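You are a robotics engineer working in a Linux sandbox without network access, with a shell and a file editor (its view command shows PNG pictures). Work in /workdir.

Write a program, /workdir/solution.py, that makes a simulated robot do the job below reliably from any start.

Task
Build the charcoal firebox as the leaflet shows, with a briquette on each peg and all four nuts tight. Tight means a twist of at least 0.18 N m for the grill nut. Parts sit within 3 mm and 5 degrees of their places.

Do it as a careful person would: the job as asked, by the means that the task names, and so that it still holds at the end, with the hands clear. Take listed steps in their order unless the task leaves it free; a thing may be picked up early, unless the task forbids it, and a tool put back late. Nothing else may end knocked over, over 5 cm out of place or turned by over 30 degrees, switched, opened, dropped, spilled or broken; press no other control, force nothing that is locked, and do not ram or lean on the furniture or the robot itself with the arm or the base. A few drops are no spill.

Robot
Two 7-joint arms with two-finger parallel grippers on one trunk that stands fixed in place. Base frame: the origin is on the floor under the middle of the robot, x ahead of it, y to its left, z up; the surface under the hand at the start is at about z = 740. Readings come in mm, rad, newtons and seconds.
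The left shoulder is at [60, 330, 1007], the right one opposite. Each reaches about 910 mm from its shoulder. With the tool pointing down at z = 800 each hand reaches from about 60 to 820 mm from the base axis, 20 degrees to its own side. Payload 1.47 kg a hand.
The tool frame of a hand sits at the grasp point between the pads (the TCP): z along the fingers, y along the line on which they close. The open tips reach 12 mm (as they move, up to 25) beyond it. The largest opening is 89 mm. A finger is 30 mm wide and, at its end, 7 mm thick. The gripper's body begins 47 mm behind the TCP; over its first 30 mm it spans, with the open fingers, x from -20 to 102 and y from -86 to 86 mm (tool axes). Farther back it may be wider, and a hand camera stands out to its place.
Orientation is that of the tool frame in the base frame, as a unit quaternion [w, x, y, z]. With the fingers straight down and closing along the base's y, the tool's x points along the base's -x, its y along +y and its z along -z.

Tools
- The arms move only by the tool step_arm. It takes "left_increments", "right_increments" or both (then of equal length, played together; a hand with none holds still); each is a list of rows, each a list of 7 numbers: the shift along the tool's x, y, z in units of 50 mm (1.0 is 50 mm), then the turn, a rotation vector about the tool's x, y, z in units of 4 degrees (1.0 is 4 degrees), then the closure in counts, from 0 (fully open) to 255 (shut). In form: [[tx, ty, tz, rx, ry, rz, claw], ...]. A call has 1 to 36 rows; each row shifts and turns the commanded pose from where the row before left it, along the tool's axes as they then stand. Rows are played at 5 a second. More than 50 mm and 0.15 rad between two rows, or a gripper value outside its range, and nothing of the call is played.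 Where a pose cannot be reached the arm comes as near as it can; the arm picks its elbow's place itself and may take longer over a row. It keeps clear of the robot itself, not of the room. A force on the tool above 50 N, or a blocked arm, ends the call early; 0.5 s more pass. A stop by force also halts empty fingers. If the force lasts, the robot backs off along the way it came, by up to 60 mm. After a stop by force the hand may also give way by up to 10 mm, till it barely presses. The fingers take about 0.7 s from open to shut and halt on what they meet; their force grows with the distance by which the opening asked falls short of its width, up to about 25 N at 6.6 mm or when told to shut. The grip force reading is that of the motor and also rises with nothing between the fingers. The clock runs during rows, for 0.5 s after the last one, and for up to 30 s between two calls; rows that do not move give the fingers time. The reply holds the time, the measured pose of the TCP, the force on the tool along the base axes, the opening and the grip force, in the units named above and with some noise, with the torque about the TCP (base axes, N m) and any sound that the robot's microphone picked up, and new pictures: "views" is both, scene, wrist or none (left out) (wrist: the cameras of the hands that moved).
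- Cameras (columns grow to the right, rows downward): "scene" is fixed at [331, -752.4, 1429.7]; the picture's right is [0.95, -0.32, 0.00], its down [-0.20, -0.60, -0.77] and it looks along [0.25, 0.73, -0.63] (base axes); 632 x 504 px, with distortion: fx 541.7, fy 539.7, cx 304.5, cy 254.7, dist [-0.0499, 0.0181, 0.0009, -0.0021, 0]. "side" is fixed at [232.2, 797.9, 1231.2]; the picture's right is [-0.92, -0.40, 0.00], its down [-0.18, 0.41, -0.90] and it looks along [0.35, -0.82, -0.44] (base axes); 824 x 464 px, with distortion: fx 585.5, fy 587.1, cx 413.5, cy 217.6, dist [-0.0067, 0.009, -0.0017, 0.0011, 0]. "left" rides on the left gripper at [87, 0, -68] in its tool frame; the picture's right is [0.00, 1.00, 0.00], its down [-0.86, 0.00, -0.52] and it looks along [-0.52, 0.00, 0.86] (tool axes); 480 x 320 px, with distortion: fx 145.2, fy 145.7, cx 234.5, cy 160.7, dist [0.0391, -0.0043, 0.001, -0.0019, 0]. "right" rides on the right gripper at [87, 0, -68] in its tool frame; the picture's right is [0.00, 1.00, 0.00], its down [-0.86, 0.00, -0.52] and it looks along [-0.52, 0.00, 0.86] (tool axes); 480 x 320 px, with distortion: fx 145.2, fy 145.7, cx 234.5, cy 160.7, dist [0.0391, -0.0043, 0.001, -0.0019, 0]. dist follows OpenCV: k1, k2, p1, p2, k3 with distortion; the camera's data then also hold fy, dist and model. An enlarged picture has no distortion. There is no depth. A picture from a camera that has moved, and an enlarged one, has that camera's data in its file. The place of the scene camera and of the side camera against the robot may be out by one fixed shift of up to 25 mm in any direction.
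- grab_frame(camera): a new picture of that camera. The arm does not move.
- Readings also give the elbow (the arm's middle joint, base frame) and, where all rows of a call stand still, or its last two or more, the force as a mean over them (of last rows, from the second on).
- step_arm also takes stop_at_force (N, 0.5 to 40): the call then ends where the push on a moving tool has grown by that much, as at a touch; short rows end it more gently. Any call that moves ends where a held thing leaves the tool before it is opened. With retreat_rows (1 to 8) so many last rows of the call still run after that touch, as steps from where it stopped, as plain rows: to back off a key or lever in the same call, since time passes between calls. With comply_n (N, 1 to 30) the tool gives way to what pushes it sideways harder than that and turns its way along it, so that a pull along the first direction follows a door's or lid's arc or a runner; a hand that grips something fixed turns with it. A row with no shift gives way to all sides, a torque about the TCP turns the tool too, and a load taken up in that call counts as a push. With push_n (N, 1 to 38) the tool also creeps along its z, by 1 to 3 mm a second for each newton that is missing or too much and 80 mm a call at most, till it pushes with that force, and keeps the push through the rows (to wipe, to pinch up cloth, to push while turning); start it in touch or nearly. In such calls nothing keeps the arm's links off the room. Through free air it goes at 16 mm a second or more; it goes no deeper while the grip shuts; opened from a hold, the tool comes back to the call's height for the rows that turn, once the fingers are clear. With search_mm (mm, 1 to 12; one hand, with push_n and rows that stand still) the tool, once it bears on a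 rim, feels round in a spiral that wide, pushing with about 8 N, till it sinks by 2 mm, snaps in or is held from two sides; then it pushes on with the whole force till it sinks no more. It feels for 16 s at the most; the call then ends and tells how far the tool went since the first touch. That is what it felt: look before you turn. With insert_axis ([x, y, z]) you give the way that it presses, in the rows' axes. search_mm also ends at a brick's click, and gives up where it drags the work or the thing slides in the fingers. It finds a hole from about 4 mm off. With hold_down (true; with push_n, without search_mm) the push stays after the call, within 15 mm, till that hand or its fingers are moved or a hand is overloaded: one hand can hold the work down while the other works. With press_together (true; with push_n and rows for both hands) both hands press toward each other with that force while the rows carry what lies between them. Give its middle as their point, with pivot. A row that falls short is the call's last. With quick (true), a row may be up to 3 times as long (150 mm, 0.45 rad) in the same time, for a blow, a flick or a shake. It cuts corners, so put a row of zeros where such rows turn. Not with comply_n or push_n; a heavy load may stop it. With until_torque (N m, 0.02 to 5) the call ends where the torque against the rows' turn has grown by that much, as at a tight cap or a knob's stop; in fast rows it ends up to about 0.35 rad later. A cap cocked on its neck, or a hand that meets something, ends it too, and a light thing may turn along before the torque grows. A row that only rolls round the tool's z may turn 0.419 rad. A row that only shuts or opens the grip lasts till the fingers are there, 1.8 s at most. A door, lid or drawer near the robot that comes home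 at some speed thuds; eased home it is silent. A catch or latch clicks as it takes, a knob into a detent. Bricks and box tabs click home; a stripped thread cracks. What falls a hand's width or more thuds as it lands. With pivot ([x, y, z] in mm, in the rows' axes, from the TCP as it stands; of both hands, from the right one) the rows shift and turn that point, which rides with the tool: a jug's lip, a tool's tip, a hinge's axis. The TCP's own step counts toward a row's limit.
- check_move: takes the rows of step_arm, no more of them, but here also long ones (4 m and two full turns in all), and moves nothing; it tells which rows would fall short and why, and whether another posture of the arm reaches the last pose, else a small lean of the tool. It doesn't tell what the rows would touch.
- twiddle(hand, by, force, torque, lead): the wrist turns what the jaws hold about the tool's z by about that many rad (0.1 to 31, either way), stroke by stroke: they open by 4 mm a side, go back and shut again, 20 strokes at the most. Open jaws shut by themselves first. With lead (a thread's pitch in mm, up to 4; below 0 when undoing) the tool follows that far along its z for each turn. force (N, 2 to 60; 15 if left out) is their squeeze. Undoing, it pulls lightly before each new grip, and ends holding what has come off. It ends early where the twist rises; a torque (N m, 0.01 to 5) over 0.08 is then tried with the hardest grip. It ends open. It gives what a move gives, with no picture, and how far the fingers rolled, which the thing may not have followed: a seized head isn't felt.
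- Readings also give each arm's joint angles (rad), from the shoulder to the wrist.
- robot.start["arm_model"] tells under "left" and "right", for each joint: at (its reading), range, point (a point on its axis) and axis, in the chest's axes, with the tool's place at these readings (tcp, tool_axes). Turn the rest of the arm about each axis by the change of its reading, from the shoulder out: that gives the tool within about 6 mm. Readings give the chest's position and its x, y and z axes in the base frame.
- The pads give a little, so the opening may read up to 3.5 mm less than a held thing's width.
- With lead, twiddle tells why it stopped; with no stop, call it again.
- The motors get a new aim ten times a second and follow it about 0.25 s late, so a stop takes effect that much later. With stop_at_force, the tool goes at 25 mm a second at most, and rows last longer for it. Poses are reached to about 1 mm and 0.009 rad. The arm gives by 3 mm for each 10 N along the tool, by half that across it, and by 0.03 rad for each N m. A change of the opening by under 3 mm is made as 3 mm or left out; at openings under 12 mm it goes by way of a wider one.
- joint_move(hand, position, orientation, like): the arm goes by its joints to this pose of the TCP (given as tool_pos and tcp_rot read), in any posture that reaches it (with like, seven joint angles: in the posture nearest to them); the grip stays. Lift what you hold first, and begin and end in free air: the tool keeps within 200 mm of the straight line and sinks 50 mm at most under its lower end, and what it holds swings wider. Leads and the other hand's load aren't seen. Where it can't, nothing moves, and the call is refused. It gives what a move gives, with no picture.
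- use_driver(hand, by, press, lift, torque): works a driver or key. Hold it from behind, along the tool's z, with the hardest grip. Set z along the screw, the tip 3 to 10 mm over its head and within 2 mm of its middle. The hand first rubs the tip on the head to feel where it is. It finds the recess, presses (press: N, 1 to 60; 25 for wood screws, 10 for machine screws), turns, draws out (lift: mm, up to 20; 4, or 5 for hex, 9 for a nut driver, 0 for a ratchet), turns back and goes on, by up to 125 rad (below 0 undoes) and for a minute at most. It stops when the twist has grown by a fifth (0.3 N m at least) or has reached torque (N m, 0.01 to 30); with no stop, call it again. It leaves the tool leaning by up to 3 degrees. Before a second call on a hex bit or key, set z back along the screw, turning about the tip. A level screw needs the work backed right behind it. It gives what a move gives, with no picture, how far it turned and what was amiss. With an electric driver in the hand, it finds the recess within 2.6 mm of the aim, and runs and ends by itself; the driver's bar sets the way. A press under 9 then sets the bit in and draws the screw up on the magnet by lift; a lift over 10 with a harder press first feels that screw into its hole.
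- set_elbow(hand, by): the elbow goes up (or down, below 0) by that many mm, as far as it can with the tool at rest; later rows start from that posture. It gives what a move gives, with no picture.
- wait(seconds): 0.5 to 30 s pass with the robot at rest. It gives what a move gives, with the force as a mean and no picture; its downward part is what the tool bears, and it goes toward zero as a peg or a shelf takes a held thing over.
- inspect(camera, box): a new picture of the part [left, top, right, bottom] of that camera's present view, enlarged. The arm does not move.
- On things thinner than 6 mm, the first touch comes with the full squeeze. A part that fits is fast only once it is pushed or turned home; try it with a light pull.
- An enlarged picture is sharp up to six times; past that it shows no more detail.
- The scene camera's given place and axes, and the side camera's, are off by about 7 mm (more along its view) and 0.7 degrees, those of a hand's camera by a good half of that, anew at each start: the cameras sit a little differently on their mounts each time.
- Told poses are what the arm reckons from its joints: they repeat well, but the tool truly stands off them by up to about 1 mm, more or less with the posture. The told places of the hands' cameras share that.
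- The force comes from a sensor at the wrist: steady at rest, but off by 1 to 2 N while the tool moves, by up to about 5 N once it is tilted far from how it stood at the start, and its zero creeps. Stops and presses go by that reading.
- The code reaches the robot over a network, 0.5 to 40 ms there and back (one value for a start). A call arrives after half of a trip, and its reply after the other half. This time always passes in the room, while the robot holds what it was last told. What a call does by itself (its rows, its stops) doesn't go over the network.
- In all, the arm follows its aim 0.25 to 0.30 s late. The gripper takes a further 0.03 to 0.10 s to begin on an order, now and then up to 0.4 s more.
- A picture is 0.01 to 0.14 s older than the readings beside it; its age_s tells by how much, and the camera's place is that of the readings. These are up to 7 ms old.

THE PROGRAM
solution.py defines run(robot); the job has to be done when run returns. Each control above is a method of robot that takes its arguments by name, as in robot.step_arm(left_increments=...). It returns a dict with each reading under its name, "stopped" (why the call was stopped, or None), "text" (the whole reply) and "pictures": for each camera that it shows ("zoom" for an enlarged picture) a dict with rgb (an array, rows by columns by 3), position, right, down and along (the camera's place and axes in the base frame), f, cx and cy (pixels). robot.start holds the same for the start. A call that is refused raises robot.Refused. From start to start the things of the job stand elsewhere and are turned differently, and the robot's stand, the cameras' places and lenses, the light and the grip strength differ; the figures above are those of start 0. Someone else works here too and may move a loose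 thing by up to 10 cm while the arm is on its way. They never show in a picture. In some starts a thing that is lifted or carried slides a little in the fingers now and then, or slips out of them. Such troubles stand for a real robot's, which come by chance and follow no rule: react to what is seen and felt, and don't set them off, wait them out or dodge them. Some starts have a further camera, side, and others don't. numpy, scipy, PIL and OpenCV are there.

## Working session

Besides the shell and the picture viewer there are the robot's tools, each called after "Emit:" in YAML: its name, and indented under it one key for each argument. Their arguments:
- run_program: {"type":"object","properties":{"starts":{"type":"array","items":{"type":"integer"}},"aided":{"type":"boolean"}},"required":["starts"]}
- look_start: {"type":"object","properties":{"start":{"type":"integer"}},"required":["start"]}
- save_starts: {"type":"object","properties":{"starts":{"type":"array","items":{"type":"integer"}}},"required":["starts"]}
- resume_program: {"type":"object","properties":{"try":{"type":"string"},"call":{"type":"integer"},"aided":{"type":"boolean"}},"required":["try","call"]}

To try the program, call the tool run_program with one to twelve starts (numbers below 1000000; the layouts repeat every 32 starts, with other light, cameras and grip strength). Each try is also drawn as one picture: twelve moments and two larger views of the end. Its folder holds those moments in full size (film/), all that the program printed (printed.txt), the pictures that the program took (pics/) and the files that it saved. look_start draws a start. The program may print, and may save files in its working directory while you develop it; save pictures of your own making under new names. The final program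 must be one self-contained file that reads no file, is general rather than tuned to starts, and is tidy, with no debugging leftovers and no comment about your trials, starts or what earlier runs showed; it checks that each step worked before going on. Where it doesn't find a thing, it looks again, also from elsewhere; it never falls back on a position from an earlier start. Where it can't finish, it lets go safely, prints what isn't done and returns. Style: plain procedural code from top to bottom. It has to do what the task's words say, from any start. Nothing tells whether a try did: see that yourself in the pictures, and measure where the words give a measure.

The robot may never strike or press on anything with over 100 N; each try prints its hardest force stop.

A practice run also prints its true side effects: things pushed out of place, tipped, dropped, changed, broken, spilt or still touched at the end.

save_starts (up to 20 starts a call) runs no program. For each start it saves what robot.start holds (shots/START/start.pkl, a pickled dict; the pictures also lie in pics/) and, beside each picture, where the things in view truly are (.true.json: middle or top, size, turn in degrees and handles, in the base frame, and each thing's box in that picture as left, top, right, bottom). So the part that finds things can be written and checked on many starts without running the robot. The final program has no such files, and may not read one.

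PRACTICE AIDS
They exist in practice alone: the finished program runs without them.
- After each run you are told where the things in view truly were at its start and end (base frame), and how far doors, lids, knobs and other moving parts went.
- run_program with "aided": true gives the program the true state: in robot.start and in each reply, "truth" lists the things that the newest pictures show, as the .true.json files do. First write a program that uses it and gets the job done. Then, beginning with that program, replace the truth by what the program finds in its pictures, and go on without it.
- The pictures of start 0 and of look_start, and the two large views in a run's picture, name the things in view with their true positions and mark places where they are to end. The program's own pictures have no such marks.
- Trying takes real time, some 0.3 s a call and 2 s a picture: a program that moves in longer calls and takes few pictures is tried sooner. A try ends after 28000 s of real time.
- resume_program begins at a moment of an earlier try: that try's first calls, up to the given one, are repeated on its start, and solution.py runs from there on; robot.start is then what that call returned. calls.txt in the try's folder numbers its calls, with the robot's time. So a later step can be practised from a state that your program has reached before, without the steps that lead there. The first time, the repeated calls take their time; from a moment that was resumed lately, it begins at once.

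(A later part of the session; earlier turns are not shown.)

```bash
cd /workdir && cat src/50_vision.py src/55_finding.py
```

```text
# ---------------------------------------------------------------- pictures

CAMERA = frame((87, 0, -68), np.array([[0, -0.8572, -0.515], [1, 0, 0], [0, -0.515, 0.8572]]))
MOUNT = {hand: frame() for hand in HANDS}   # how each camera truly sits, against its told place


def photo(hand, box):
    picture = dict(command("inspect", camera=hand, box=[int(round(b)) for b in box])["pictures"]["zoom"])
    axes = Rotation.from_matrix(np.c_[picture["right"], picture["down"], picture["along"]]).as_matrix()
    picture.update(hand=hand, told=frame(picture["position"], axes), shift=np.zeros(3),
                   hands=[s for h in HANDS for s in placed_solids(screen(opening(h)), tool(h))])
    return developed(picture)


def developed(picture):
    picture["soft"] = cv2.GaussianBlur(np.sqrt(picture["rgb"].astype(np.float32) / 255), (0, 0), 0.8)
    picture["maps"] = {}
    return picture


def photo_of(hand, points, margin=12.0):
    """An enlarged picture that just holds these points."""
    lens = LINK["lenses"][hand]
    seen = apply(inverse(tool(hand) @ CAMERA @ MOUNT[hand]), points)
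    depth = seen[:, 2:].clip(20)
    slopes, pad = seen[:, :2] / depth, margin / depth
    size = vec(480, 320)
    low = ((slopes - pad).min(0) * lens["f"] + (lens["cx"], lens["cy"])).clip(0, size)
    high = ((slopes + pad).max(0) * lens["f"] + (lens["cx"], lens["cy"])).clip(0, size)
    half = size / 2 * np.clip(((high - low) / size).max(), 1 / 6, 1)
    middle = ((low + high) / 2).clip(half, size - half)
    return photo(hand, [*(middle - half), *(middle + half)])


def camera(picture):
    return shifted(picture["told"] @ MOUNT[picture["hand"]], picture["shift"])


def pixels(picture, seen):
    """Where points, given in the camera's frame, show in the picture."""
    return seen[..., :2] / seen[..., 2:].clip(1) * picture["f"] + (picture["cx"], picture["cy"])


def project(picture, points):
    return pixels(picture, apply(inverse(camera(picture)), points))


def inside(picture, uv, border=3):
    height, width = picture["rgb"].shape[:2]
    return (uv[..., 0] > border) & (uv[..., 0] < width - 1 - border) & \
           (uv[..., 1] > border) & (uv[..., 1] < height - 1 - border)


def in_the_way(eye, part, others):
    """Those of the others that may hide some of the part."""
    ray = centre(part) - eye
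    near = []
    for other in others:
        share = np.clip((centre(other) - eye) @ ray / (ray @ ray), 0, 1)
        if np.linalg.norm(eye + share * ray - centre(other)) < other["radius"] + share * part["radius"]:
            near.append(other)
    return near


def visible_edges(part, picture, blockers, every=1):
    """The points of the part's edges that the picture shows, and the edges' directions there."""
    T, edges, eye = part["pose"], part["edges"], camera(picture)[:3, 3]
    own_eye = apply(inverse(T), eye)
    rays = unit(own_eye - edges[:, :3])
    facing = np.sum(edges[:, 6:9] * rays, 1) > 0, np.sum(edges[:, 9:12] * rays, 1) > 0
    shown = np.where(edges[:, 12] > 0, facing[0] ^ facing[1], facing[0] | facing[1])
    edges = edges[shown & (np.abs(np.sum(edges[:, 3:6] * rays, 1)) < 0.985)][::every]
    edges = edges[inside(picture, project(picture, apply(T, edges[:, :3])))]
    edges = edges[~hidden(edges[:, :3], own_eye, part["solids"])]
    points = apply(T, edges[:, :3])
    return edges[~hidden(points + 2.5 * unit(eye - points), eye, blockers)]


def blockers_of(part, picture, parts=()):
    others = without(THINGS, part, *parts, *part.get("members", ())) + without(parts, part)
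    return picture["hands"] + solids_of(in_the_way(camera(picture)[:3, 3], part, others))


def outline(part, picture, edges):
    """Edge points in the camera's frame, their pixels, and the pixel directions across the edges."""
    T = inverse(camera(picture)) @ part["pose"]
    seen = apply(T, edges[:, :3])
    uv = pixels(picture, seen)
    along = unit(pixels(picture, apply(T, edges[:, :3] + 0.1 * edges[:, 3:6])) - uv)
    return seen, uv, along[:, ::-1] * (-1, 1)


def grain(picture, seen):
    """By how much a close view widens the search for edges."""
    return max(1.0, picture["f"] / seen[:, 2].mean() / 2.5)


def nearest_edges(picture, uv, across, reach):
    """How far (pixels) the likeliest edge lies from each point, and how much it counts."""
    steps = np.linspace(-2.5 * reach, 2.5 * reach, max(15, int(5 * reach) | 1))
    contrast = 0
    for aside, sign in itertools.product((-2, 0, 2), (-1, 1)):
        at = (uv + aside * across[:, ::-1] * (1, -1))[:, None] + (steps[:, None] + 0.7 * sign) * across[:, None]
        contrast += sign / 3 * cv2.remap(picture["soft"], at.astype(np.float32), None, cv2.INTER_LINEAR,
                                         borderMode=cv2.BORDER_REPLICATE)
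    size = np.linalg.norm(contrast, axis=2)
    before, here, after = size[:, :-2], size[:, 1:-1], size[:, 2:]
    worth = (here >= before) * (here > after) * (here > 0.008) * here / (here + 0.03) \
        * np.exp(-0.5 * (steps[1:-1] / reach) ** 2)
    best = np.arange(len(uv)), worth.argmax(1)
    fine = 0.5 * (before - after)[best] / np.minimum((before - 2 * here + after)[best], -1e-9)
    return steps[1:-1][best[1]] + fine.clip(-1, 1) * (steps[1] - steps[0]), worth[best]


def doubt(shift, twist, axes=np.eye(3)):
    """The weight of a guessed pose that may be out by so many mm and degrees along these axes."""
    weight = np.zeros((6, 6))
    weight[:3, :3] = axes @ np.diag(np.broadcast_to(shift, 3) ** -2.0) @ axes.T
    weight[3:, 3:] = axes @ np.diag(np.radians(np.broadcast_to(twist, 3)) ** -2.0) @ axes.T
    return weight


def fit(parts, doubts, pictures, reaches=(4, 2.5, 1.5, 1, 1), astray=0.5, mounts=False):
    """Moves the parts till their edges lie on those in the pictures.

    Each camera may stand off its told place by about astray mm; with mounts, the way that the
    cameras sit on the hands is fitted too.
    """
    first_shift, first_mount = 6 * len(parts), 6 * len(parts) + 3 * len(pictures)
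    prior = block_diag(*doubts, *[np.eye(3) / s ** 2 for s in np.broadcast_to(astray, len(pictures))],
                       *[doubt(8, 0.8) if mounts else doubt(1e-4, 1e-4)] * 2)
    moved = np.zeros(len(prior))
    for picture in pictures:
        picture["shift"] = np.zeros(3)
    for reach in reaches:
        slopes, misses, worths = [np.zeros((0, len(prior)))], [np.zeros(0)], [np.zeros(0)]
        for (i, part), (k, picture) in itertools.product(enumerate(parts), enumerate(pictures)):
            edges = visible_edges(part, picture, blockers_of(part, picture, parts))
            if len(edges) < 6:
                continue
            seen, uv, across = outline(part, picture, edges)
            scale = grain(picture, seen)
            miss, worth = nearest_edges(picture, uv, across, reach * scale)
            pull = np.c_[across, -np.sum(across * seen[:, :2], 1) / seen[:, 2]] * picture["f"] / seen[:, 2:]
            push = pull @ camera(picture)[:3, :3].T
            mount = first_mount + 6 * HANDS.index(picture["hand"])
            slope = np.zeros((len(edges), len(prior)))
            slope[:, 6 * i:6 * i + 6] = np.c_[push, np.cross(apply(part["pose"], edges[:, :3]) - centre(part), push)]
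            slope[:, first_shift + 3 * k:first_shift + 3 * k + 3] = -push
            slope[:, mount:mount + 6] = -np.c_[pull, np.cross(seen, pull)]
            slopes.append(slope / scale)
            misses.append(miss / scale)
            worths.append(worth)
        slope, miss, worth = np.concatenate(slopes), np.concatenate(misses), np.concatenate(worths)
        step = np.zeros(len(prior))
        for _ in range(6):
            left = miss - slope @ step
            weight = worth / (1 + (2 * left / reach) ** 2) / reach
            step += np.linalg.solve(slope.T @ (slope * weight[:, None]) + prior,
                                    slope.T @ (weight * left) - prior @ (moved + step))
        moved += step
        for i, part in enumerate(parts):
            R, pivot = turn(step[6 * i + 3:6 * i + 6]), centre(part)
            part["pose"] = frame(pivot + step[6 * i:6 * i + 3] - R @ pivot, R) @ part["pose"]
        for k, picture in enumerate(pictures):
            picture["shift"] = moved[first_shift + 3 * k:first_shift + 3 * k + 3].copy()
        for hand, change in zip(HANDS, step[first_mount:].reshape(2, 6)):
            MOUNT[hand] = MOUNT[hand] @ frame(change[:3], turn(change[3:]))


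def support(part, pictures):
    """How well the pictures bear out the part's pose, from 0 to 1."""
    worths = [np.zeros(10)]
    for picture in pictures:
        edges = visible_edges(part, picture, blockers_of(part, picture))
        if len(edges):
            seen, uv, across = outline(part, picture, edges)
            worths.append(nearest_edges(picture, uv, across, grain(picture, seen))[1])
    return np.concatenate(worths).mean()


def edge_map(picture, slack):
    """For eight directions, how strong an edge runs within slack pixels of each pixel."""
    if slack not in picture["maps"]:
        du, dv = (cv2.Sobel(picture["soft"], -1, *order, scale=0.18) for order in ((1, 0), (0, 1)))
        whole = np.sum(du * du + dv * dv, 2) + 1e-9
        layers = []
        for a in np.arange(8) * np.pi / 8:
            share = np.sum((du * math.cos(a) + dv * math.sin(a)) ** 2, 2) / whole
            layer = (np.sqrt(whole) / (np.sqrt(whole) + 0.04) * share ** 4).astype(np.float32)
            layer = cv2.dilate(layer, cv2.getStructuringElement(cv2.MORPH_ELLIPSE, (2 * slack + 1,) * 2))
            layers.append(cv2.GaussianBlur(layer, (0, 0), 0.5 * slack + 0.3))
        picture["maps"][slack] = np.array(layers)
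    return picture["maps"][slack]


def best_poses(part, poses, shifts, pictures, step, keep=3, most=90):
    """Tries each pose with each shift against the pictures' edges; returns the best ones."""
    blockers = [blockers_of(part, picture) for picture in pictures]
    found = []
    for pose in poses:
        trial = dict(part, pose=pose)
        total, count = np.zeros(len(shifts)), np.full(len(shifts), 15.0)
        for picture, in_front in zip(pictures, blockers):
            edges = visible_edges(trial, picture, in_front, 1 + len(part["edges"]) // (2 * most))
            if len(edges) < 4:
                continue
            seen, _, across = outline(trial, picture, edges)
            layer = np.round(np.arctan2(across[:, 1], across[:, 0]) * 8 / np.pi).astype(int) % 8
            maps = edge_map(picture, int(np.clip(round(0.5 * step * picture["f"] / seen[:, 2].mean()), 1, 8)))
            uv = pixels(picture, seen + (shifts @ camera(picture)[:3, :3])[:, None])
            shown = inside(picture, uv)
            at = np.round(uv * shown[..., None]).astype(int)
            total += np.sum(maps[layer, at[..., 1], at[..., 0]] * shown, 1)
            count += shown.sum(1)
        best = np.argmax(total / count)
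        found.append((total[best] / count[best], shifted(pose, shifts[best])))
    return [pose for _, pose in sorted(found, key=lambda pair: -pair[0])[:keep]]


def grid(step, *halves, axes=np.eye(3)):
    """Shifts on a grid that reaches so far to either side along each axis."""
    ranges = [np.arange(-(half // step), half // step + 1) * step for half in halves]
    return np.stack(np.meshgrid(*ranges), -1).reshape(-1, 3) @ axes.T


def refine(part, weight, poses, pictures, astray=0.5, reaches=(2.5, 1.5, 1, 1)):
    """Fits the part from its pose and from these others, and keeps the fit that is borne out best."""
    trials = []
    for rank, pose in enumerate([part["pose"]] + poses):
        part["pose"] = pose
        fit([part], [weight], pictures, reaches, astray)
        trials.append((support(part, pictures), rank, part["pose"]))
    part["support"], _, part["pose"] = max(trials, key=lambda trial: trial[0] + 0.04 * (trial[1] == 0))
    say("refine", part["name"], [(round(float(t[0]), 2), round(float(gap(t[2], trials[0][2])[0]), 1)) for t in trials])
    return part["support"]


# ---------------------------------------------------------------- finding things

FIELD = np.stack(np.meshgrid(np.arange(200.0, 1000, 4), np.arange(-640.0, 780, 4), indexing="ij"), -1)
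ON_TABLE = np.ones(FIELD.shape[:2], bool)
ON_LEVEL = doubt((20, 20, 0.2), (0.05, 0.05, 5))
WOOD = {}      # the table's tints, as each hand's camera sees them


def tints(picture):
    """For each pixel: red against blue, red against green, and brightness, as logarithms."""
    red, green, blue = np.moveaxis(np.log(cv2.GaussianBlur(picture["rgb"].astype(np.float32), (0, 0), 1.0) + 4), 2, 0)
    return np.stack([red - blue, red - green, (red + green + blue) / 3], -1)


def colours(picture):
    """Which pixels have each of the parts' colours."""
    if "colours" not in picture:
        warm, red, bright = np.moveaxis(tints(picture) - WOOD[picture["hand"]], 2, 0)
        wooden = (np.abs(warm) < 0.15) & (np.abs(red) < 0.1)
        bright = bright - np.median(bright[wooden] if wooden.any() else bright)
        grey = (warm < -0.26) & (red > -0.45)
        picture["colours"] = {"dark": grey & (bright < -0.25), "light": grey & (bright > -0.4), "wood": wooden,
                              "steel": (warm < -0.17) & (red > -0.45) & (bright > -0.6),
                              "red": red > 0.2, "yellow": (warm > 0.3) & (red < 0.12), "teal": red < -0.5}
    return picture["colours"]


def silhouette(picture, solids):
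    mask = np.zeros(picture["rgb"].shape[:2], np.uint8)
    for _, corners in solids:
        seen = apply(inverse(camera(picture)), corners)
        if seen[:, 2].min() > 10:
            cv2.fillConvexPoly(mask, cv2.convexHull(np.round(pixels(picture, seen)).astype(np.int32)), 1)
    return mask


def votes(colour, height, pictures):
    """For each spot of the field, how many of the pictures show an unknown thing of this colour there."""
    points = np.concatenate([FIELD, np.full(FIELD.shape[:2] + (1,), height)], 2)
    shown, coloured = np.zeros(FIELD.shape[:2]), np.zeros(FIELD.shape[:2])
    for picture in pictures:
        known = silhouette(picture, picture["hands"] + solids_of([t for t in THINGS if t["colour"]]))
        known = cv2.dilate(known, np.ones((5, 5)))
        uv = project(picture, points).astype(np.float32)
        weight = inside(picture, uv) * unit(camera(picture)[:3, 3] - points)[..., 2].clip(0) ** 6
        coloured += weight * cv2.remap((colours(picture)[colour] & (known == 0)).astype(np.float32), uv, None,
                                       cv2.INTER_LINEAR)
        shown += weight
    return coloured / (shown + 0.02) * ON_TABLE


def colour_share(part, pictures):
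    """How much of the part's silhouette has the part's colour."""
    hits, count = 0, 1
    for picture in pictures:
        front = [t for t in in_the_way(camera(picture)[:3, 3], part, without(THINGS, part)) if t["colour"]]
        mask = silhouette(picture, solids_of([part])) > silhouette(picture, picture["hands"] + solids_of(front))
        hits, count = hits + colours(picture)[part["colour"]][mask].sum(), count + mask.sum()
    return hits / count


def ground(spot):
    """The height of the table or the board at this spot."""
    boards = solids_of(named("rack") + named("board"))
    return TABLE + 8 if boards and distances(vec([*spot[:2], TABLE + 4]), boards)[0] < 5 else TABLE


def resting(name, R, spot, level):
    """The pose in which the part, turned by R, stands on this level with its middle over the spot."""
    model = KINDS[name]
    return frame((*(spot[:2] - (R @ model["middle"])[:2]), level - (model["corners"] @ R[2]).min()), R)


def spun(tilts, period, step):
    return [rot_z(a) @ R for R in tilts for a in np.arange(0, period, step)]


def leaning(turns, angle):
    return [L @ R for L in (rot_x(angle), rot_x(-angle), rot_y(angle), rot_y(-angle)) for R in turns]


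# How each part may lie, how wide it shows from above, and how high its colour lies over the table.
LEVEL = [np.eye(3)]
LYING = {
    "hearth": (spun(LEVEL, 90, 3), 150, 26),
    "grate": (spun(LEVEL, 90, 5), 90, 18),
    "ash pan": (spun(LEVEL, 90, 5), 90, 14),
    "grill": (spun(LEVEL, 180, 3), 130, 22),
    "briquette": (spun(LEVEL, 60, 10) + leaning(spun(LEVEL, 60, 15), 17)
                  + spun([rot_y(90)], 180, 10), 34, 30),
    "nut": (LEVEL + leaning(LEVEL, 22) + spun([rot_x(48), rot_x(90)], 360, 20) + [rot_x(180)], 22, 15),
    "slide": (spun([rot_x(65), rot_x(80), rot_x(93), rot_x(-90), rot_x(0)], 360, 8), 45, 16),
    "front panel": (spun(LEVEL + [rot_x(-90), rot_x(85)], 360, 5), 60, 35),
    "side panel": (spun(LEVEL, 180, 5) + spun([rot_x(90)], 180, 5), 80, 5),
    "post": (spun([rot_x(90)], 360, 6), 24, 14),
}


def best_pictures(point, pictures, count=3):
    showing = [p for p in pictures if inside(p, project(p, point), 8)]
    return sorted(showing, key=lambda p: -unit(camera(p)[:3, 3] - point)[2])[:count]


def settle(name, poses, pictures):
    """Fits the part from each of these poses; returns the fit that the pictures bear out best."""
    parts = [thing(name, pose) for pose in poses]
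    for part in parts:
        fit([part], [doubt((8, 8, 3), 10)], pictures, (4, 3, 2, 1.5, 1, 1))
        part["support"] = support(part, pictures)
    return max(parts, key=lambda part: part["support"])


def find_at(name, spot, pictures, span):
    """The best fit of such a part within span of the spot, however it lies."""
    level = TABLE + 19 if name == "grill" else TABLE if name == "hearth" else ground(spot)
    poses = [resting(name, R, spot, level) for R in LYING[name][0]]
    poses = best_poses(thing(name, poses[0]), poses, grid(3.0, span, span, 0), pictures[:2], 3.0, keep=6)
    return settle(name, poses, pictures)


def find(name, pictures, count=1, at_once=3):
    """Looks for so many more parts of this kind in the pictures; adds them to THINGS and returns them."""
    _, width, height = LYING[name]
    found, doubtful, tried = [], [], np.zeros(FIELD.shape[:2], bool)
    for _ in range(count + 4):
        vote = votes(KINDS[name]["colour"], TABLE + height, pictures)
        vote = (cv2.GaussianBlur(vote, (0, 0), width / 14) - 0.8 * cv2.GaussianBlur(vote, (0, 0), width / 6)) * ~tried
        if len(found) == count or vote.max() < 0.06:
            break
        spot = FIELD[np.unravel_index(vote.argmax(), vote.shape)]
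        tried |= np.linalg.norm(FIELD - spot, axis=2) < 0.6 * width
        views = best_pictures(vec(*spot, TABLE + height), pictures, at_once)
        if views:
            part = find_at(name, spot, views, 9 + 0.15 * width)
            share = colour_share(part, views)
            say("find", name, round(part["support"], 2), round(share, 2), fmt(part["pose"]))
            if part["support"] > 0.52 and share > 0.5:
                found.append(part)
                THINGS.append(part)
            elif part["support"] > 0.4 and share > 0.2:
                doubtful.append(part)
    for part in sorted(doubtful, key=lambda part: -part["support"]):
        if len(found) < count and all(np.linalg.norm(centre(part) - centre(p)) > 0.8 * width for p in named(name)):
            found.append(part)
            THINGS.append(part)
    return found


def patch(vote, size):
    """The spots of the field in those patches of the vote that have room for this size (mm by mm)."""
    labels = cv2.connectedComponents((vote > 0.5).astype(np.uint8))[1]
    cores = cv2.erode((labels > 0).astype(np.uint8), np.ones((size[0] // 4, size[1] // 4)), borderValue=0)
    return FIELD[np.isin(labels, labels[cores > 0])]


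def find_table(pictures):
    for hand in HANDS:
        WOOD[hand] = np.median([np.median(tints(p), (0, 1)) for p in pictures if p["hand"] == hand], 0)
    wood = FIELD[cv2.medianBlur((votes("wood", TABLE, pictures) > 0.5).astype(np.uint8), 11) > 0]
    ON_TABLE[:] = ((FIELD > wood.min(0) + (-40, 8)) & (FIELD < wood.max(0) - (0, 8))).all(2)


def find_clutter(pictures):
    """Adds the leaflet and the cloth to THINGS, as things to keep clear of."""
    paper = patch(cv2.blur(votes("light", TABLE, pictures), (15, 1)) * (FIELD[..., 0] > 500), (12, 200))
    if len(paper):
        near = paper[:, 0].min()
        foot = paper[paper[:, 0] < near + 40, 1]
        wedge = plate(vec([near - 6, 0], [near + 250, 0], [near + 250, 260], [near + 200, 260]),
                      foot.min() - 10, foot.max() + 10, "")
        THINGS.append({"name": "leaflet", "pose": frame(TABLE * UP), **kind(wedge, colour="light", spacing=8.0)})
    cloth = patch(votes("teal", TABLE + 25, pictures), (24, 24))
    if len(cloth):
        rim = cv2.approxPolyDP(cv2.convexHull(cloth.astype(np.float32)), 4, True)[:, 0]
        heap = [prism(rim.mean(0) + (rim - rim.mean(0)) * size, 0, top, "") for size, top in ((0.9, 25), (0.7, 75))]
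        THINGS.append({"name": "cloth", "pose": frame(TABLE * UP), **kind(*heap, spacing=4.0)})


def find_near(name, poses, pictures, span, weight, least):
    """Fits a thing that has to stand near one of these poses; adds it to THINGS if it is there."""
    part = thing(name, poses[0])
    views = best_pictures(centre(part), pictures, 4)
    step = max(2.0, span / 14)
    part["pose"] = best_poses(part, poses, grid(step, span, span, 0), views, step, keep=1)[0]
    fit([part], [weight], views, (3, 2, 1.5, 1, 1) if span else (1.5, 1))
    say("near", name, round(support(part, views), 2), fmt(part["pose"]))
    found = [part] if support(part, views) > least else []
    THINGS.extend(found)
    return found


def facing_robot(part):
    """The part's pose set level on the table, with its front to the robot."""
    yaw = wrap(heading(part["pose"][:, 0]) + 90, 90 if part["name"] == "hearth" else 180) - 90
    return frame((*part["pose"][:2, 3], TABLE), rot_z(yaw))


def find_rack(pictures):
    """The rack, known by the red panel in it."""
    red = cv2.GaussianBlur(votes("red", TABLE + 45, pictures), (0, 0), 6)
    guess = frame((*FIELD[np.unravel_index(red.argmax(), red.shape)], TABLE), rot_z(-90)) @ frame((45, 10, 0))
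    guesses = [guess @ frame(R=rot_z(a)) for a in np.arange(-6, 6.1, 1.5)]
    for rack in find_near("rack", guesses, pictures, 56.0, ON_LEVEL, 0.25):
        THINGS.append(thing("slide's stand", rack["pose"] @ frame((-45, -58, 8))))


def find_board(pictures):
    """The grill and the board that it lies on."""
    for grill in find("grill", pictures):
        guesses = [facing_robot(grill) @ frame((55, -60, 0), rot_z(a)) for a in range(-7, 8)]
        find_near("board", guesses, pictures, 20.0, ON_LEVEL, 0.25)


def free_slots(name, part=None):
    """The rack's slots for parts of this kind in which no other is known to stand."""
    return [(rack, slot) for rack in named("rack") for slot in SLOTS.get(name, [])
            if all(gap(rack["pose"] @ slot, other["pose"])[0] > 20 for other in without(loose(name), part))]


def find_in_rack(name, pictures):
    found = []
    for rack, slot in free_slots(name):
        leans = [rack["pose"] @ slot @ frame(R=rot_x(a)) for a in (0, -2, 2)]
        found += find_near(name, leans, pictures, 0, doubt(0.5, 0.5), 0.3)
    return found


def find_parts(name, pictures):
    """Looks for the parts of this kind that are missing; returns those that it finds."""
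    found = find_in_rack(name, pictures)
    missing = sum(step == name for step, _ in STEPS) - len(named(name))
    return found + (find(name, pictures, missing) if missing > 0 else [])
```

```bash
cd /workdir && cat src/60_grips.py src/70_handling.py
```

```text
# ---------------------------------------------------------------- choosing grips and moves

ACROSS, ALONG = vec(1, 0, 0), vec(0, 1, 0)
HOVER, APPROACH, MOST_LEAN = 45.0, 22.0, 57.0
TABLE_TOP = {"name": "table", "pose": frame()}


def grips(width, axis, point, leans, depths, toward=-UP, margin=7.0, cost=0.0):
    """Ways to hold a part: closing along axis, the fingertips so deep beyond the point, at each lean."""
    ways = []
    for lean, side, (rank, depth) in itertools.product(leans, (1, -1), enumerate(depths)):
        y, z = side * axis, turn(math.radians(lean) * axis) @ toward
        pose = frame(vec(*point) + z * (depth - tip_reach(width)), np.c_[np.cross(y, z), y, z])
        ways.append({"holding": pose, "taking": pose, "width": width, "slack": 2.5, "margin": margin,
                     "cost": cost + 3 * rank + 0.1 * abs(lean)})
    return ways


def both_ways(*leans):
    return sorted({sign * lean for lean in leans for sign in (1, -1)}, key=abs)


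def panel_grips():
    """A far panel is pinched with the tool askew, and swings into line as it leaves its slot."""
    hinge = frame((0, 0, 80))
    return grips(2, ALONG, (0, 0, 76), both_ways(0, 8, 16, 24), (12,), margin=8) + [
        dict(way, taking=hinge @ frame(R=rot_x(skew)) @ inverse(hinge) @ way["holding"], slack=9.0,
             cost=way["cost"] + 10 + abs(skew) / 2)
        for way in grips(2, ALONG, (0, 0, 80), both_ways(0, 12), (8,), margin=9) for skew in both_ways(7, 13, 19)]


def knob_grips():
    """The slide by its knob, with the fingers just clear of its face."""
    return [way for lean in (15, 30, 5, 45, 60) for way in
            grips(14, ACROSS, vec(0, -3, 40) - rot_x(lean) @ vec(0, 16, 0), (lean,), (0, -3), margin=5)]


GRIPS = {
    "ash pan": grips(2, ALONG, (0, -44, 12), both_ways(0, 8), (6, 4)),
    "grate": grips(78.8, unit(vec(1, 1, 0)), (0, 0, 26), both_ways(0, 10, 20), (10, 6), margin=5),
    "briquette": grips(33, ACROSS, (0, 0, 30), both_ways(0, 10, 20, 30, 40), (9, 4, -1))
    + grips(38, ALONG, (0, 0, 22), both_ways(30, 45, 60, 90), (10, 5), cost=15),
    "post": grips(18, ACROSS, (0, 0, 88), both_ways(0, 8, 16, 24, 32), (14,))
    + grips(18, ACROSS, (0, 0, 70), both_ways(45, 55, 90), (4, 1, -2), cost=20),
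    "side panel": panel_grips(),
    "front panel": panel_grips(),
    "slide": knob_grips()
    + grips(64, ACROSS, (0, 0, 38), both_ways(0, 25, 45, 55, 65), (8, 5.5, 3), toward=-ALONG, cost=10),
    "grill": grips(43.2, ALONG, (0, 0, 2.5), both_ways(0, 6, 12), (5,), margin=3.2)
    + grips(43.2, ALONG, (0, 19, 2.5), both_ways(0, 6, 12), (5,), margin=3.2, cost=8),
    "nut": grips(25.5, ACROSS, (0, 0, 9), (0, 20, 40, 50, 65, 90, 135, 180), (5, 2), margin=6),
}

# How each part can be set down on the table, to be taken afresh, and what that costs.
SET_DOWN = {
    "ash pan": [(0, spun(LEVEL, 90, 45))],
    "grate": [(0, spun(LEVEL, 90, 45))],
    "grill": [(0, spun(LEVEL, 180, 45))],
    "briquette": [(0, LEVEL), (20, spun([rot_y(90)], 180, 45))],
    "post": [(0, spun([rot_x(90)], 360, 45))],
    "slide": [(10, spun([rot_x(65)], 360, 45))],
    "nut": [(0, LEVEL), (40, spun([rot_x(90)], 360, 90))],
}


def strain(hand, T, rise):
    """A cost for working at this pose and so far above it; infinite where the arm cannot."""
    lean = math.degrees(math.atan2(math.hypot(T[0, 2], T[1, 2]), -T[2, 2]))
    if lean > MOST_LEAN:
        return math.inf
    spare = min(spare_reach(hand, T), spare_reach(hand, shifted(T, rise * UP)))
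    twist = abs(lean_and_roll(hand, T)[1] - 180)
    if spare < 6 or twist > 150 or np.hypot(*wrist(hand, T)[:2]) < 190:
        return math.inf
    return 0.2 * lean + 0.03 * twist + 0.2 * max(0.0, twist - 115) + 0.6 * max(0.0, 25 - spare)


def options_at(part, base, place, rise, cost=0.0):
    """The part at this place on the base, in each of the turns in which it looks the same."""
    return [{"base": base, "place": place @ S, "pose": base["pose"] @ place @ S, "rise": rise, "cost": cost}
            for S in part["alike"]]


def ranked(hand, grip, options):
    costs = [(o["cost"] + strain(hand, o["pose"] @ grip, o["rise"]), o) for o in options]
    return sorted([pair for pair in costs if pair[0] < math.inf], key=lambda pair: pair[0])


def roomiest(choices, grip, width, margins, around):
    """Of the ranked options, the best that leaves the fingers room: (cost, option, opening)."""
    best = (math.inf, None, None)
    for (cost, option), (rank, margin) in itertools.product(choices, enumerate(margins)):
        if cost + 3 * rank < best[0]:
            T, wide = option["pose"] @ grip, min(max(width + 2 * margin, 13), FULL_OPENING)
            room = min(clearance(T, gripper(wide), around), clearance(T, gripper(width), around),
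                       clearance(shifted(T, 15 * UP), gripper(wide), around))
            total = cost + 3 * rank + 5 * max(0.0, 3.5 - room)
            if room > 0.8 and total < best[0]:
                best = (total, option, wide)
    return best


def plan_move(part, goals, hands=HANDS):
    """The best hand and grip to take the part from where it is to one of the goals, or None."""
    around = surroundings(without(THINGS, part.get("stands for", part)))
    starts = options_at(part, TABLE_TOP, part["pose"], HOVER)
    plan = {"cost": math.inf}
    for way, hand in itertools.product(sorted(GRIPS[part["name"]], key=lambda way: way["cost"]), hands):
        ends = ranked(hand, way["holding"], goals) if way["cost"] < plan["cost"] else []
        begins = ranked(hand, way["taking"], starts) if ends else []
        if not begins or way["cost"] + begins[0][0] + ends[0][0] >= plan["cost"]:
            continue
        taking, start, width = roomiest(begins, way["taking"], way["width"],
                                        sorted({way["margin"], min(way["margin"], 4.0)}, reverse=True), around)
        if way["cost"] + taking + ends[0][0] < plan["cost"]:
            leaving, goal, _ = roomiest(ends, way["holding"], way["width"], [3.0], around)
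            if way["cost"] + taking + leaving < plan["cost"]:
                plan = {"cost": way["cost"] + taking + leaving, "hand": hand, "way": way, "start": start["pose"],
                        "goal": goal, "opening": width}
    return plan if plan["cost"] < math.inf else None


def free_spot(part, keep_off=()):
    """A bare spot of the table, handy for both arms, with room for the part and a hand around it."""
    spots = np.array([(x, y, TABLE + 4) for x in range(330, 561, 15) for y in range(-330, 421, 15)], float)
    spots = spots[spots[:, 0] > FIELD[ON_TABLE][:, 0].min() + 80 + part["radius"]]
    others = solids_of(without(THINGS, part) + list(keep_off))
    room = np.min([distances(spots + height * UP, others) for height in (0, 20)], 0) - part["radius"]
    return spots[np.argmax(np.minimum(room, 70) - 0.1 * np.hypot(spots[:, 0] - 400, spots[:, 1]))]


def stopovers(part, keep_off=()):
    """Where the part can be set down between two grips: how it then rests, and how it may be let go."""
    name, spot, stops = part["name"], free_spot(part, keep_off), []
    for cost, turns in SET_DOWN.get(name, []):
        for pose in [resting(name, R, spot, TABLE) for R in turns]:
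            stops.append((pose, [option for drop in ((0, 5) if name == "nut" else (0,)) for option in
                                 options_at(part, TABLE_TOP, shifted(pose, drop * UP), 30, cost + drop)]))
    for rack, slot in free_slots(name, part):
        stops.append((rack["pose"] @ slot, options_at(part, rack, slot, 15 + APPROACH)))
    if name == "slide":
        for stand, place in itertools.product(named("slide's stand"), HALF_TURN):
            stops.append((stand["pose"] @ place, options_at(part, stand, place, 16 + APPROACH)))
    return stops


def next_move(part, goals, hands=HANDS):
    """The first of up to three moves that bring the part to one of the goals, or None."""
    for moves in (1, 2, 3):
        plan = plan_move(part, goals, hands) or plan_move(part, goals)
        if plan or moves == 3:
            return plan
        onward = [(plan_move({**part, "pose": pose, "stands for": part}, goals), options)
                  for pose, options in stopovers(part)]
        goals = [dict(o, cost=o["cost"] + then["cost"]) for then, options in onward if then for o in options]


# ---------------------------------------------------------------- handling parts

OVERHEAD = rot_y(-16) @ downward(180)
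WIDE = [115, 35, 355, 195]


def set_opening(hand, width):
    CLAW[hand] = float(np.clip(round((FULL_OPENING - width) / 0.35), 0, 255))
    command("step_arm", **{hand + "_increments": still(hand)})


def shut(hand):
    CLAW[hand] = 255.0
    command("step_arm", **{hand + "_increments": still(hand, 2)})


def feel(hand, goal, step, limit):
    """Goes straight to the goal in short rows; returns whether a push of so many newtons ended that."""
    stopped = play({hand: line(hand, tool(hand), goal, step)}, stop_at_force=limit)
    say("feel", hand, stopped, np.round(tool(hand)[:3, 3] - goal[:3, 3], 1), force(hand))
    return bool(stopped)


def adjust(hand, goal, points=np.zeros((1, 3)), within=0.3):
    """Brings points that ride with the tool over the places that they have at the goal, as exactly as it can."""
    for attempt in range(5):
        here, there = apply(tool(hand), points), apply(goal, points)
        say("adjust", np.round((there - here).mean(0), 2), np.round(np.abs(there - here)[:, :2].max(), 2), np.round(np.degrees(rotvec(goal[:3, :3] @ tool(hand)[:3, :3].T)), 2))
        twist = rotvec(goal[:3, :3] @ tool(hand)[:3, :3].T)
        if np.linalg.norm(twist[:2]) < 0.01:
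            twist[:2] = 0
            if np.linalg.norm((there - here)[:, :2], axis=1).max() < within + 0.06 * attempt \
                    and abs((there - here)[:, 2].mean()) < 1.5:
                break
        aim = frame(there.mean(0) - turn(twist) @ here.mean(0), turn(twist)) @ tool(hand)
        if play({hand: line(hand, tool(hand), aim, 8.0)}):
            check_load(hand)
            raise Trouble(f"the {hand} hand met something")


def back_off(hand, height):
    play({hand: line(hand, tool(hand), within_reach(hand, shifted(tool(hand), height * UP)), 15.0)})


def park(hand):
    travel({hand: parking(hand)})


def make_room(hand, *spots):
    """Sends the other hand away if it is near one of the spots where this hand is to work."""
    other = OTHER[hand]
    side = 1 if other == "left" else -1
    for spot in spots:
        away = tool(other)[:3, 3] - spot
        if np.hypot(*away[:2]) < 260 or away[1] * side < 60:
            park(other)
            return


def views_of(hand, part, directions, distance, facing=None):
    """Pictures of the part by the hand's camera, from as near to each of these directions as it gets."""
    make_room(hand, centre(part))
    pictures = []
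    for wanted in directions:
        pose = viewpoint(hand, centre(part), wanted, distance, facing, seen_through=[part])
        if pose is not None:
            travel({hand: pose})
            pictures.append(photo_of(hand, corners(part), 22))
    if not pictures:
        raise Trouble(f"the {hand} hand finds no place to see the {part['name']} from")
    return pictures


def look_down(spots, height=1140.0):
    """Wide pictures from above; spots gives, for each hand, the point to look down on."""
    travel({hand: within_reach(hand, frame(vec(*spot, height) - OVERHEAD @ CAMERA[:3, 3], OVERHEAD), 15)
            for hand, spot in spots.items()})
    return [photo(hand, WIDE) for hand in spots]


def refit(part, pictures):
    """Fits a loose part afresh near its known place; returns whether the pictures show it there."""
    forget(part)
    leans = (0, -2, 2) if "panel" in part["name"] else (0,)
    poses = best_poses(part, [part["pose"] @ frame(R=rot_x(a)) for a in leans], grid(1.5, 6, 6, 3), pictures, 1.5, 2)
    trials = [settle(part["name"], poses + [part["pose"]], pictures)]
    if part["name"] in ("briquette", "nut", "slide"):
        trials.append(find_at(part["name"], centre(part), pictures, 12))
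    best = max(trials, key=lambda trial: trial["support"])
    THINGS.append(part)
    say("refit", part["name"], [round(t["support"], 2) for t in trials], np.round(centre(best) - centre(part), 1), fmt(best["pose"]))
    show("refit", pictures, [best], [part])
    if best["support"] > 0.42:
        part["pose"] = best["pose"]
    return best["support"] > 0.42


def examine(hand, part, facing):
    """Looks at a loose part closely from two sides; returns the pictures."""
    toward_arm = heading(LINK[hand] - centre(part))
    sides = [direction(toward_arm + 70, 25), direction(toward_arm - 70, 25)]
    if part["name"] == "slide":
        edge = heading(part["pose"][:3, 0])
        sides = [direction(edge + 90, 45), direction(edge - 90, 45)]
    pictures = views_of(hand, part, sides, 170 + part["radius"], facing)
    if not refit(part, pictures):
        raise Lost(f"the {part['name']} is not where it was")
    return pictures


def reach_for(hand, part, grip, pictures=()):
    """Brings the open fingers round the part, after a last look at it from just above."""
    make_room(hand, centre(part))
    travel({hand: shifted(part["pose"] @ grip, HOVER * UP)})
    last = photo_of(hand, corners(part))
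    before = part["pose"]
    pictures = [p for p in pictures if p["hand"] == hand] + [last]
    refine(part, doubt(1.5, 1.5 if len(pictures) > 1 else 0.2),
           best_poses(part, [part["pose"]], grid(1.0, 4, 4, 2), [last], 1.0), pictures,
           [1.0] * (len(pictures) - 1) + [0.1])
    say("last look", round(support(part, [last]), 2), np.round(gap(part["pose"], before), 1))
    show("last", [last], [part])
    if support(part, [last]) < 0.33:
        raise Lost(f"the {part['name']} is not under the hand")
    grasp = part["pose"] @ grip
    adjust(hand, shifted(grasp, (HOVER - 10) * UP), within=0.7)
    if feel(hand, shifted(grasp, 5 * UP), 5.0, 7) or feel(hand, grasp, 1.7, 7):
        back_off(hand, HOVER)
        raise Trouble(f"the fingers met something on their way down to the {part['name']}")


def take(part, plan, pictures):
    """Picks the part up as planned."""
    hand, way = plan["hand"], plan["way"]
    part["pose"] = plan["start"]
    set_opening(hand, plan["opening"])
    reach_for(hand, part, way["taking"], pictures)
    shut(hand)
    say("shut", opening(hand), way["width"])
    if not -3.5 < opening(hand) - way["width"] < way["slack"] or opening(hand) < 0.9:
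        set_opening(hand, plan["opening"])
        back_off(hand, HOVER)
        raise Trouble(f"the fingers missed the {part['name']}")
    part.update(grip=inverse(way["holding"]), width=way["width"])
    HELD[hand] = part
    feel(hand, shifted(tool(hand), 24 * UP), 4.0, 18)
    back_off(hand, 25)
    check_grip(hand, [photo_of(hand, corners(part), 25)])


def trust(hand, pictures):
    """How far each camera may stand off its told place, as reckoned from this hand."""
    return [0.05 if picture["hand"] == hand else 1.0 for picture in pictures]


def check_grip(hand, pictures):
    """Measures how the part sits in the fingers: it may have slid or turned between the pads."""
    check_load(hand)
    part, T = HELD[hand], tool(hand)
    pad = T @ frame((0, 0, tip_reach(opening(hand)) - 10))
    turned = [pad @ frame(R=rot_y(a)) @ inverse(pad) @ part["pose"] for a in range(-42, 43, 3)]
    shifts = grid(1.5, 24, 0, 27, axes=T[:3, :3])
    before = part["pose"]
    refine(part, doubt((1.5, 0.7, 1.5), (1.0, 1.5, 1.0), T[:3, :3]), best_poses(part, turned, shifts, pictures, 1.5),
           pictures, trust(hand, pictures))
    slip = inverse(pad) @ part["pose"] @ inverse(before) @ pad
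    say("grip", np.round(slip[:3, 3], 1), np.round(np.degrees(rotvec(slip[:3, :3])), 1))
    part["grip"] = inverse(T) @ part["pose"]
    show("grip", pictures, [part])


def let_go(hand, margin=3.0):
    part = HELD.pop(hand)
    set_opening(hand, max(part["width"] + 2 * margin, 13))
    back_off(hand, HOVER)
```

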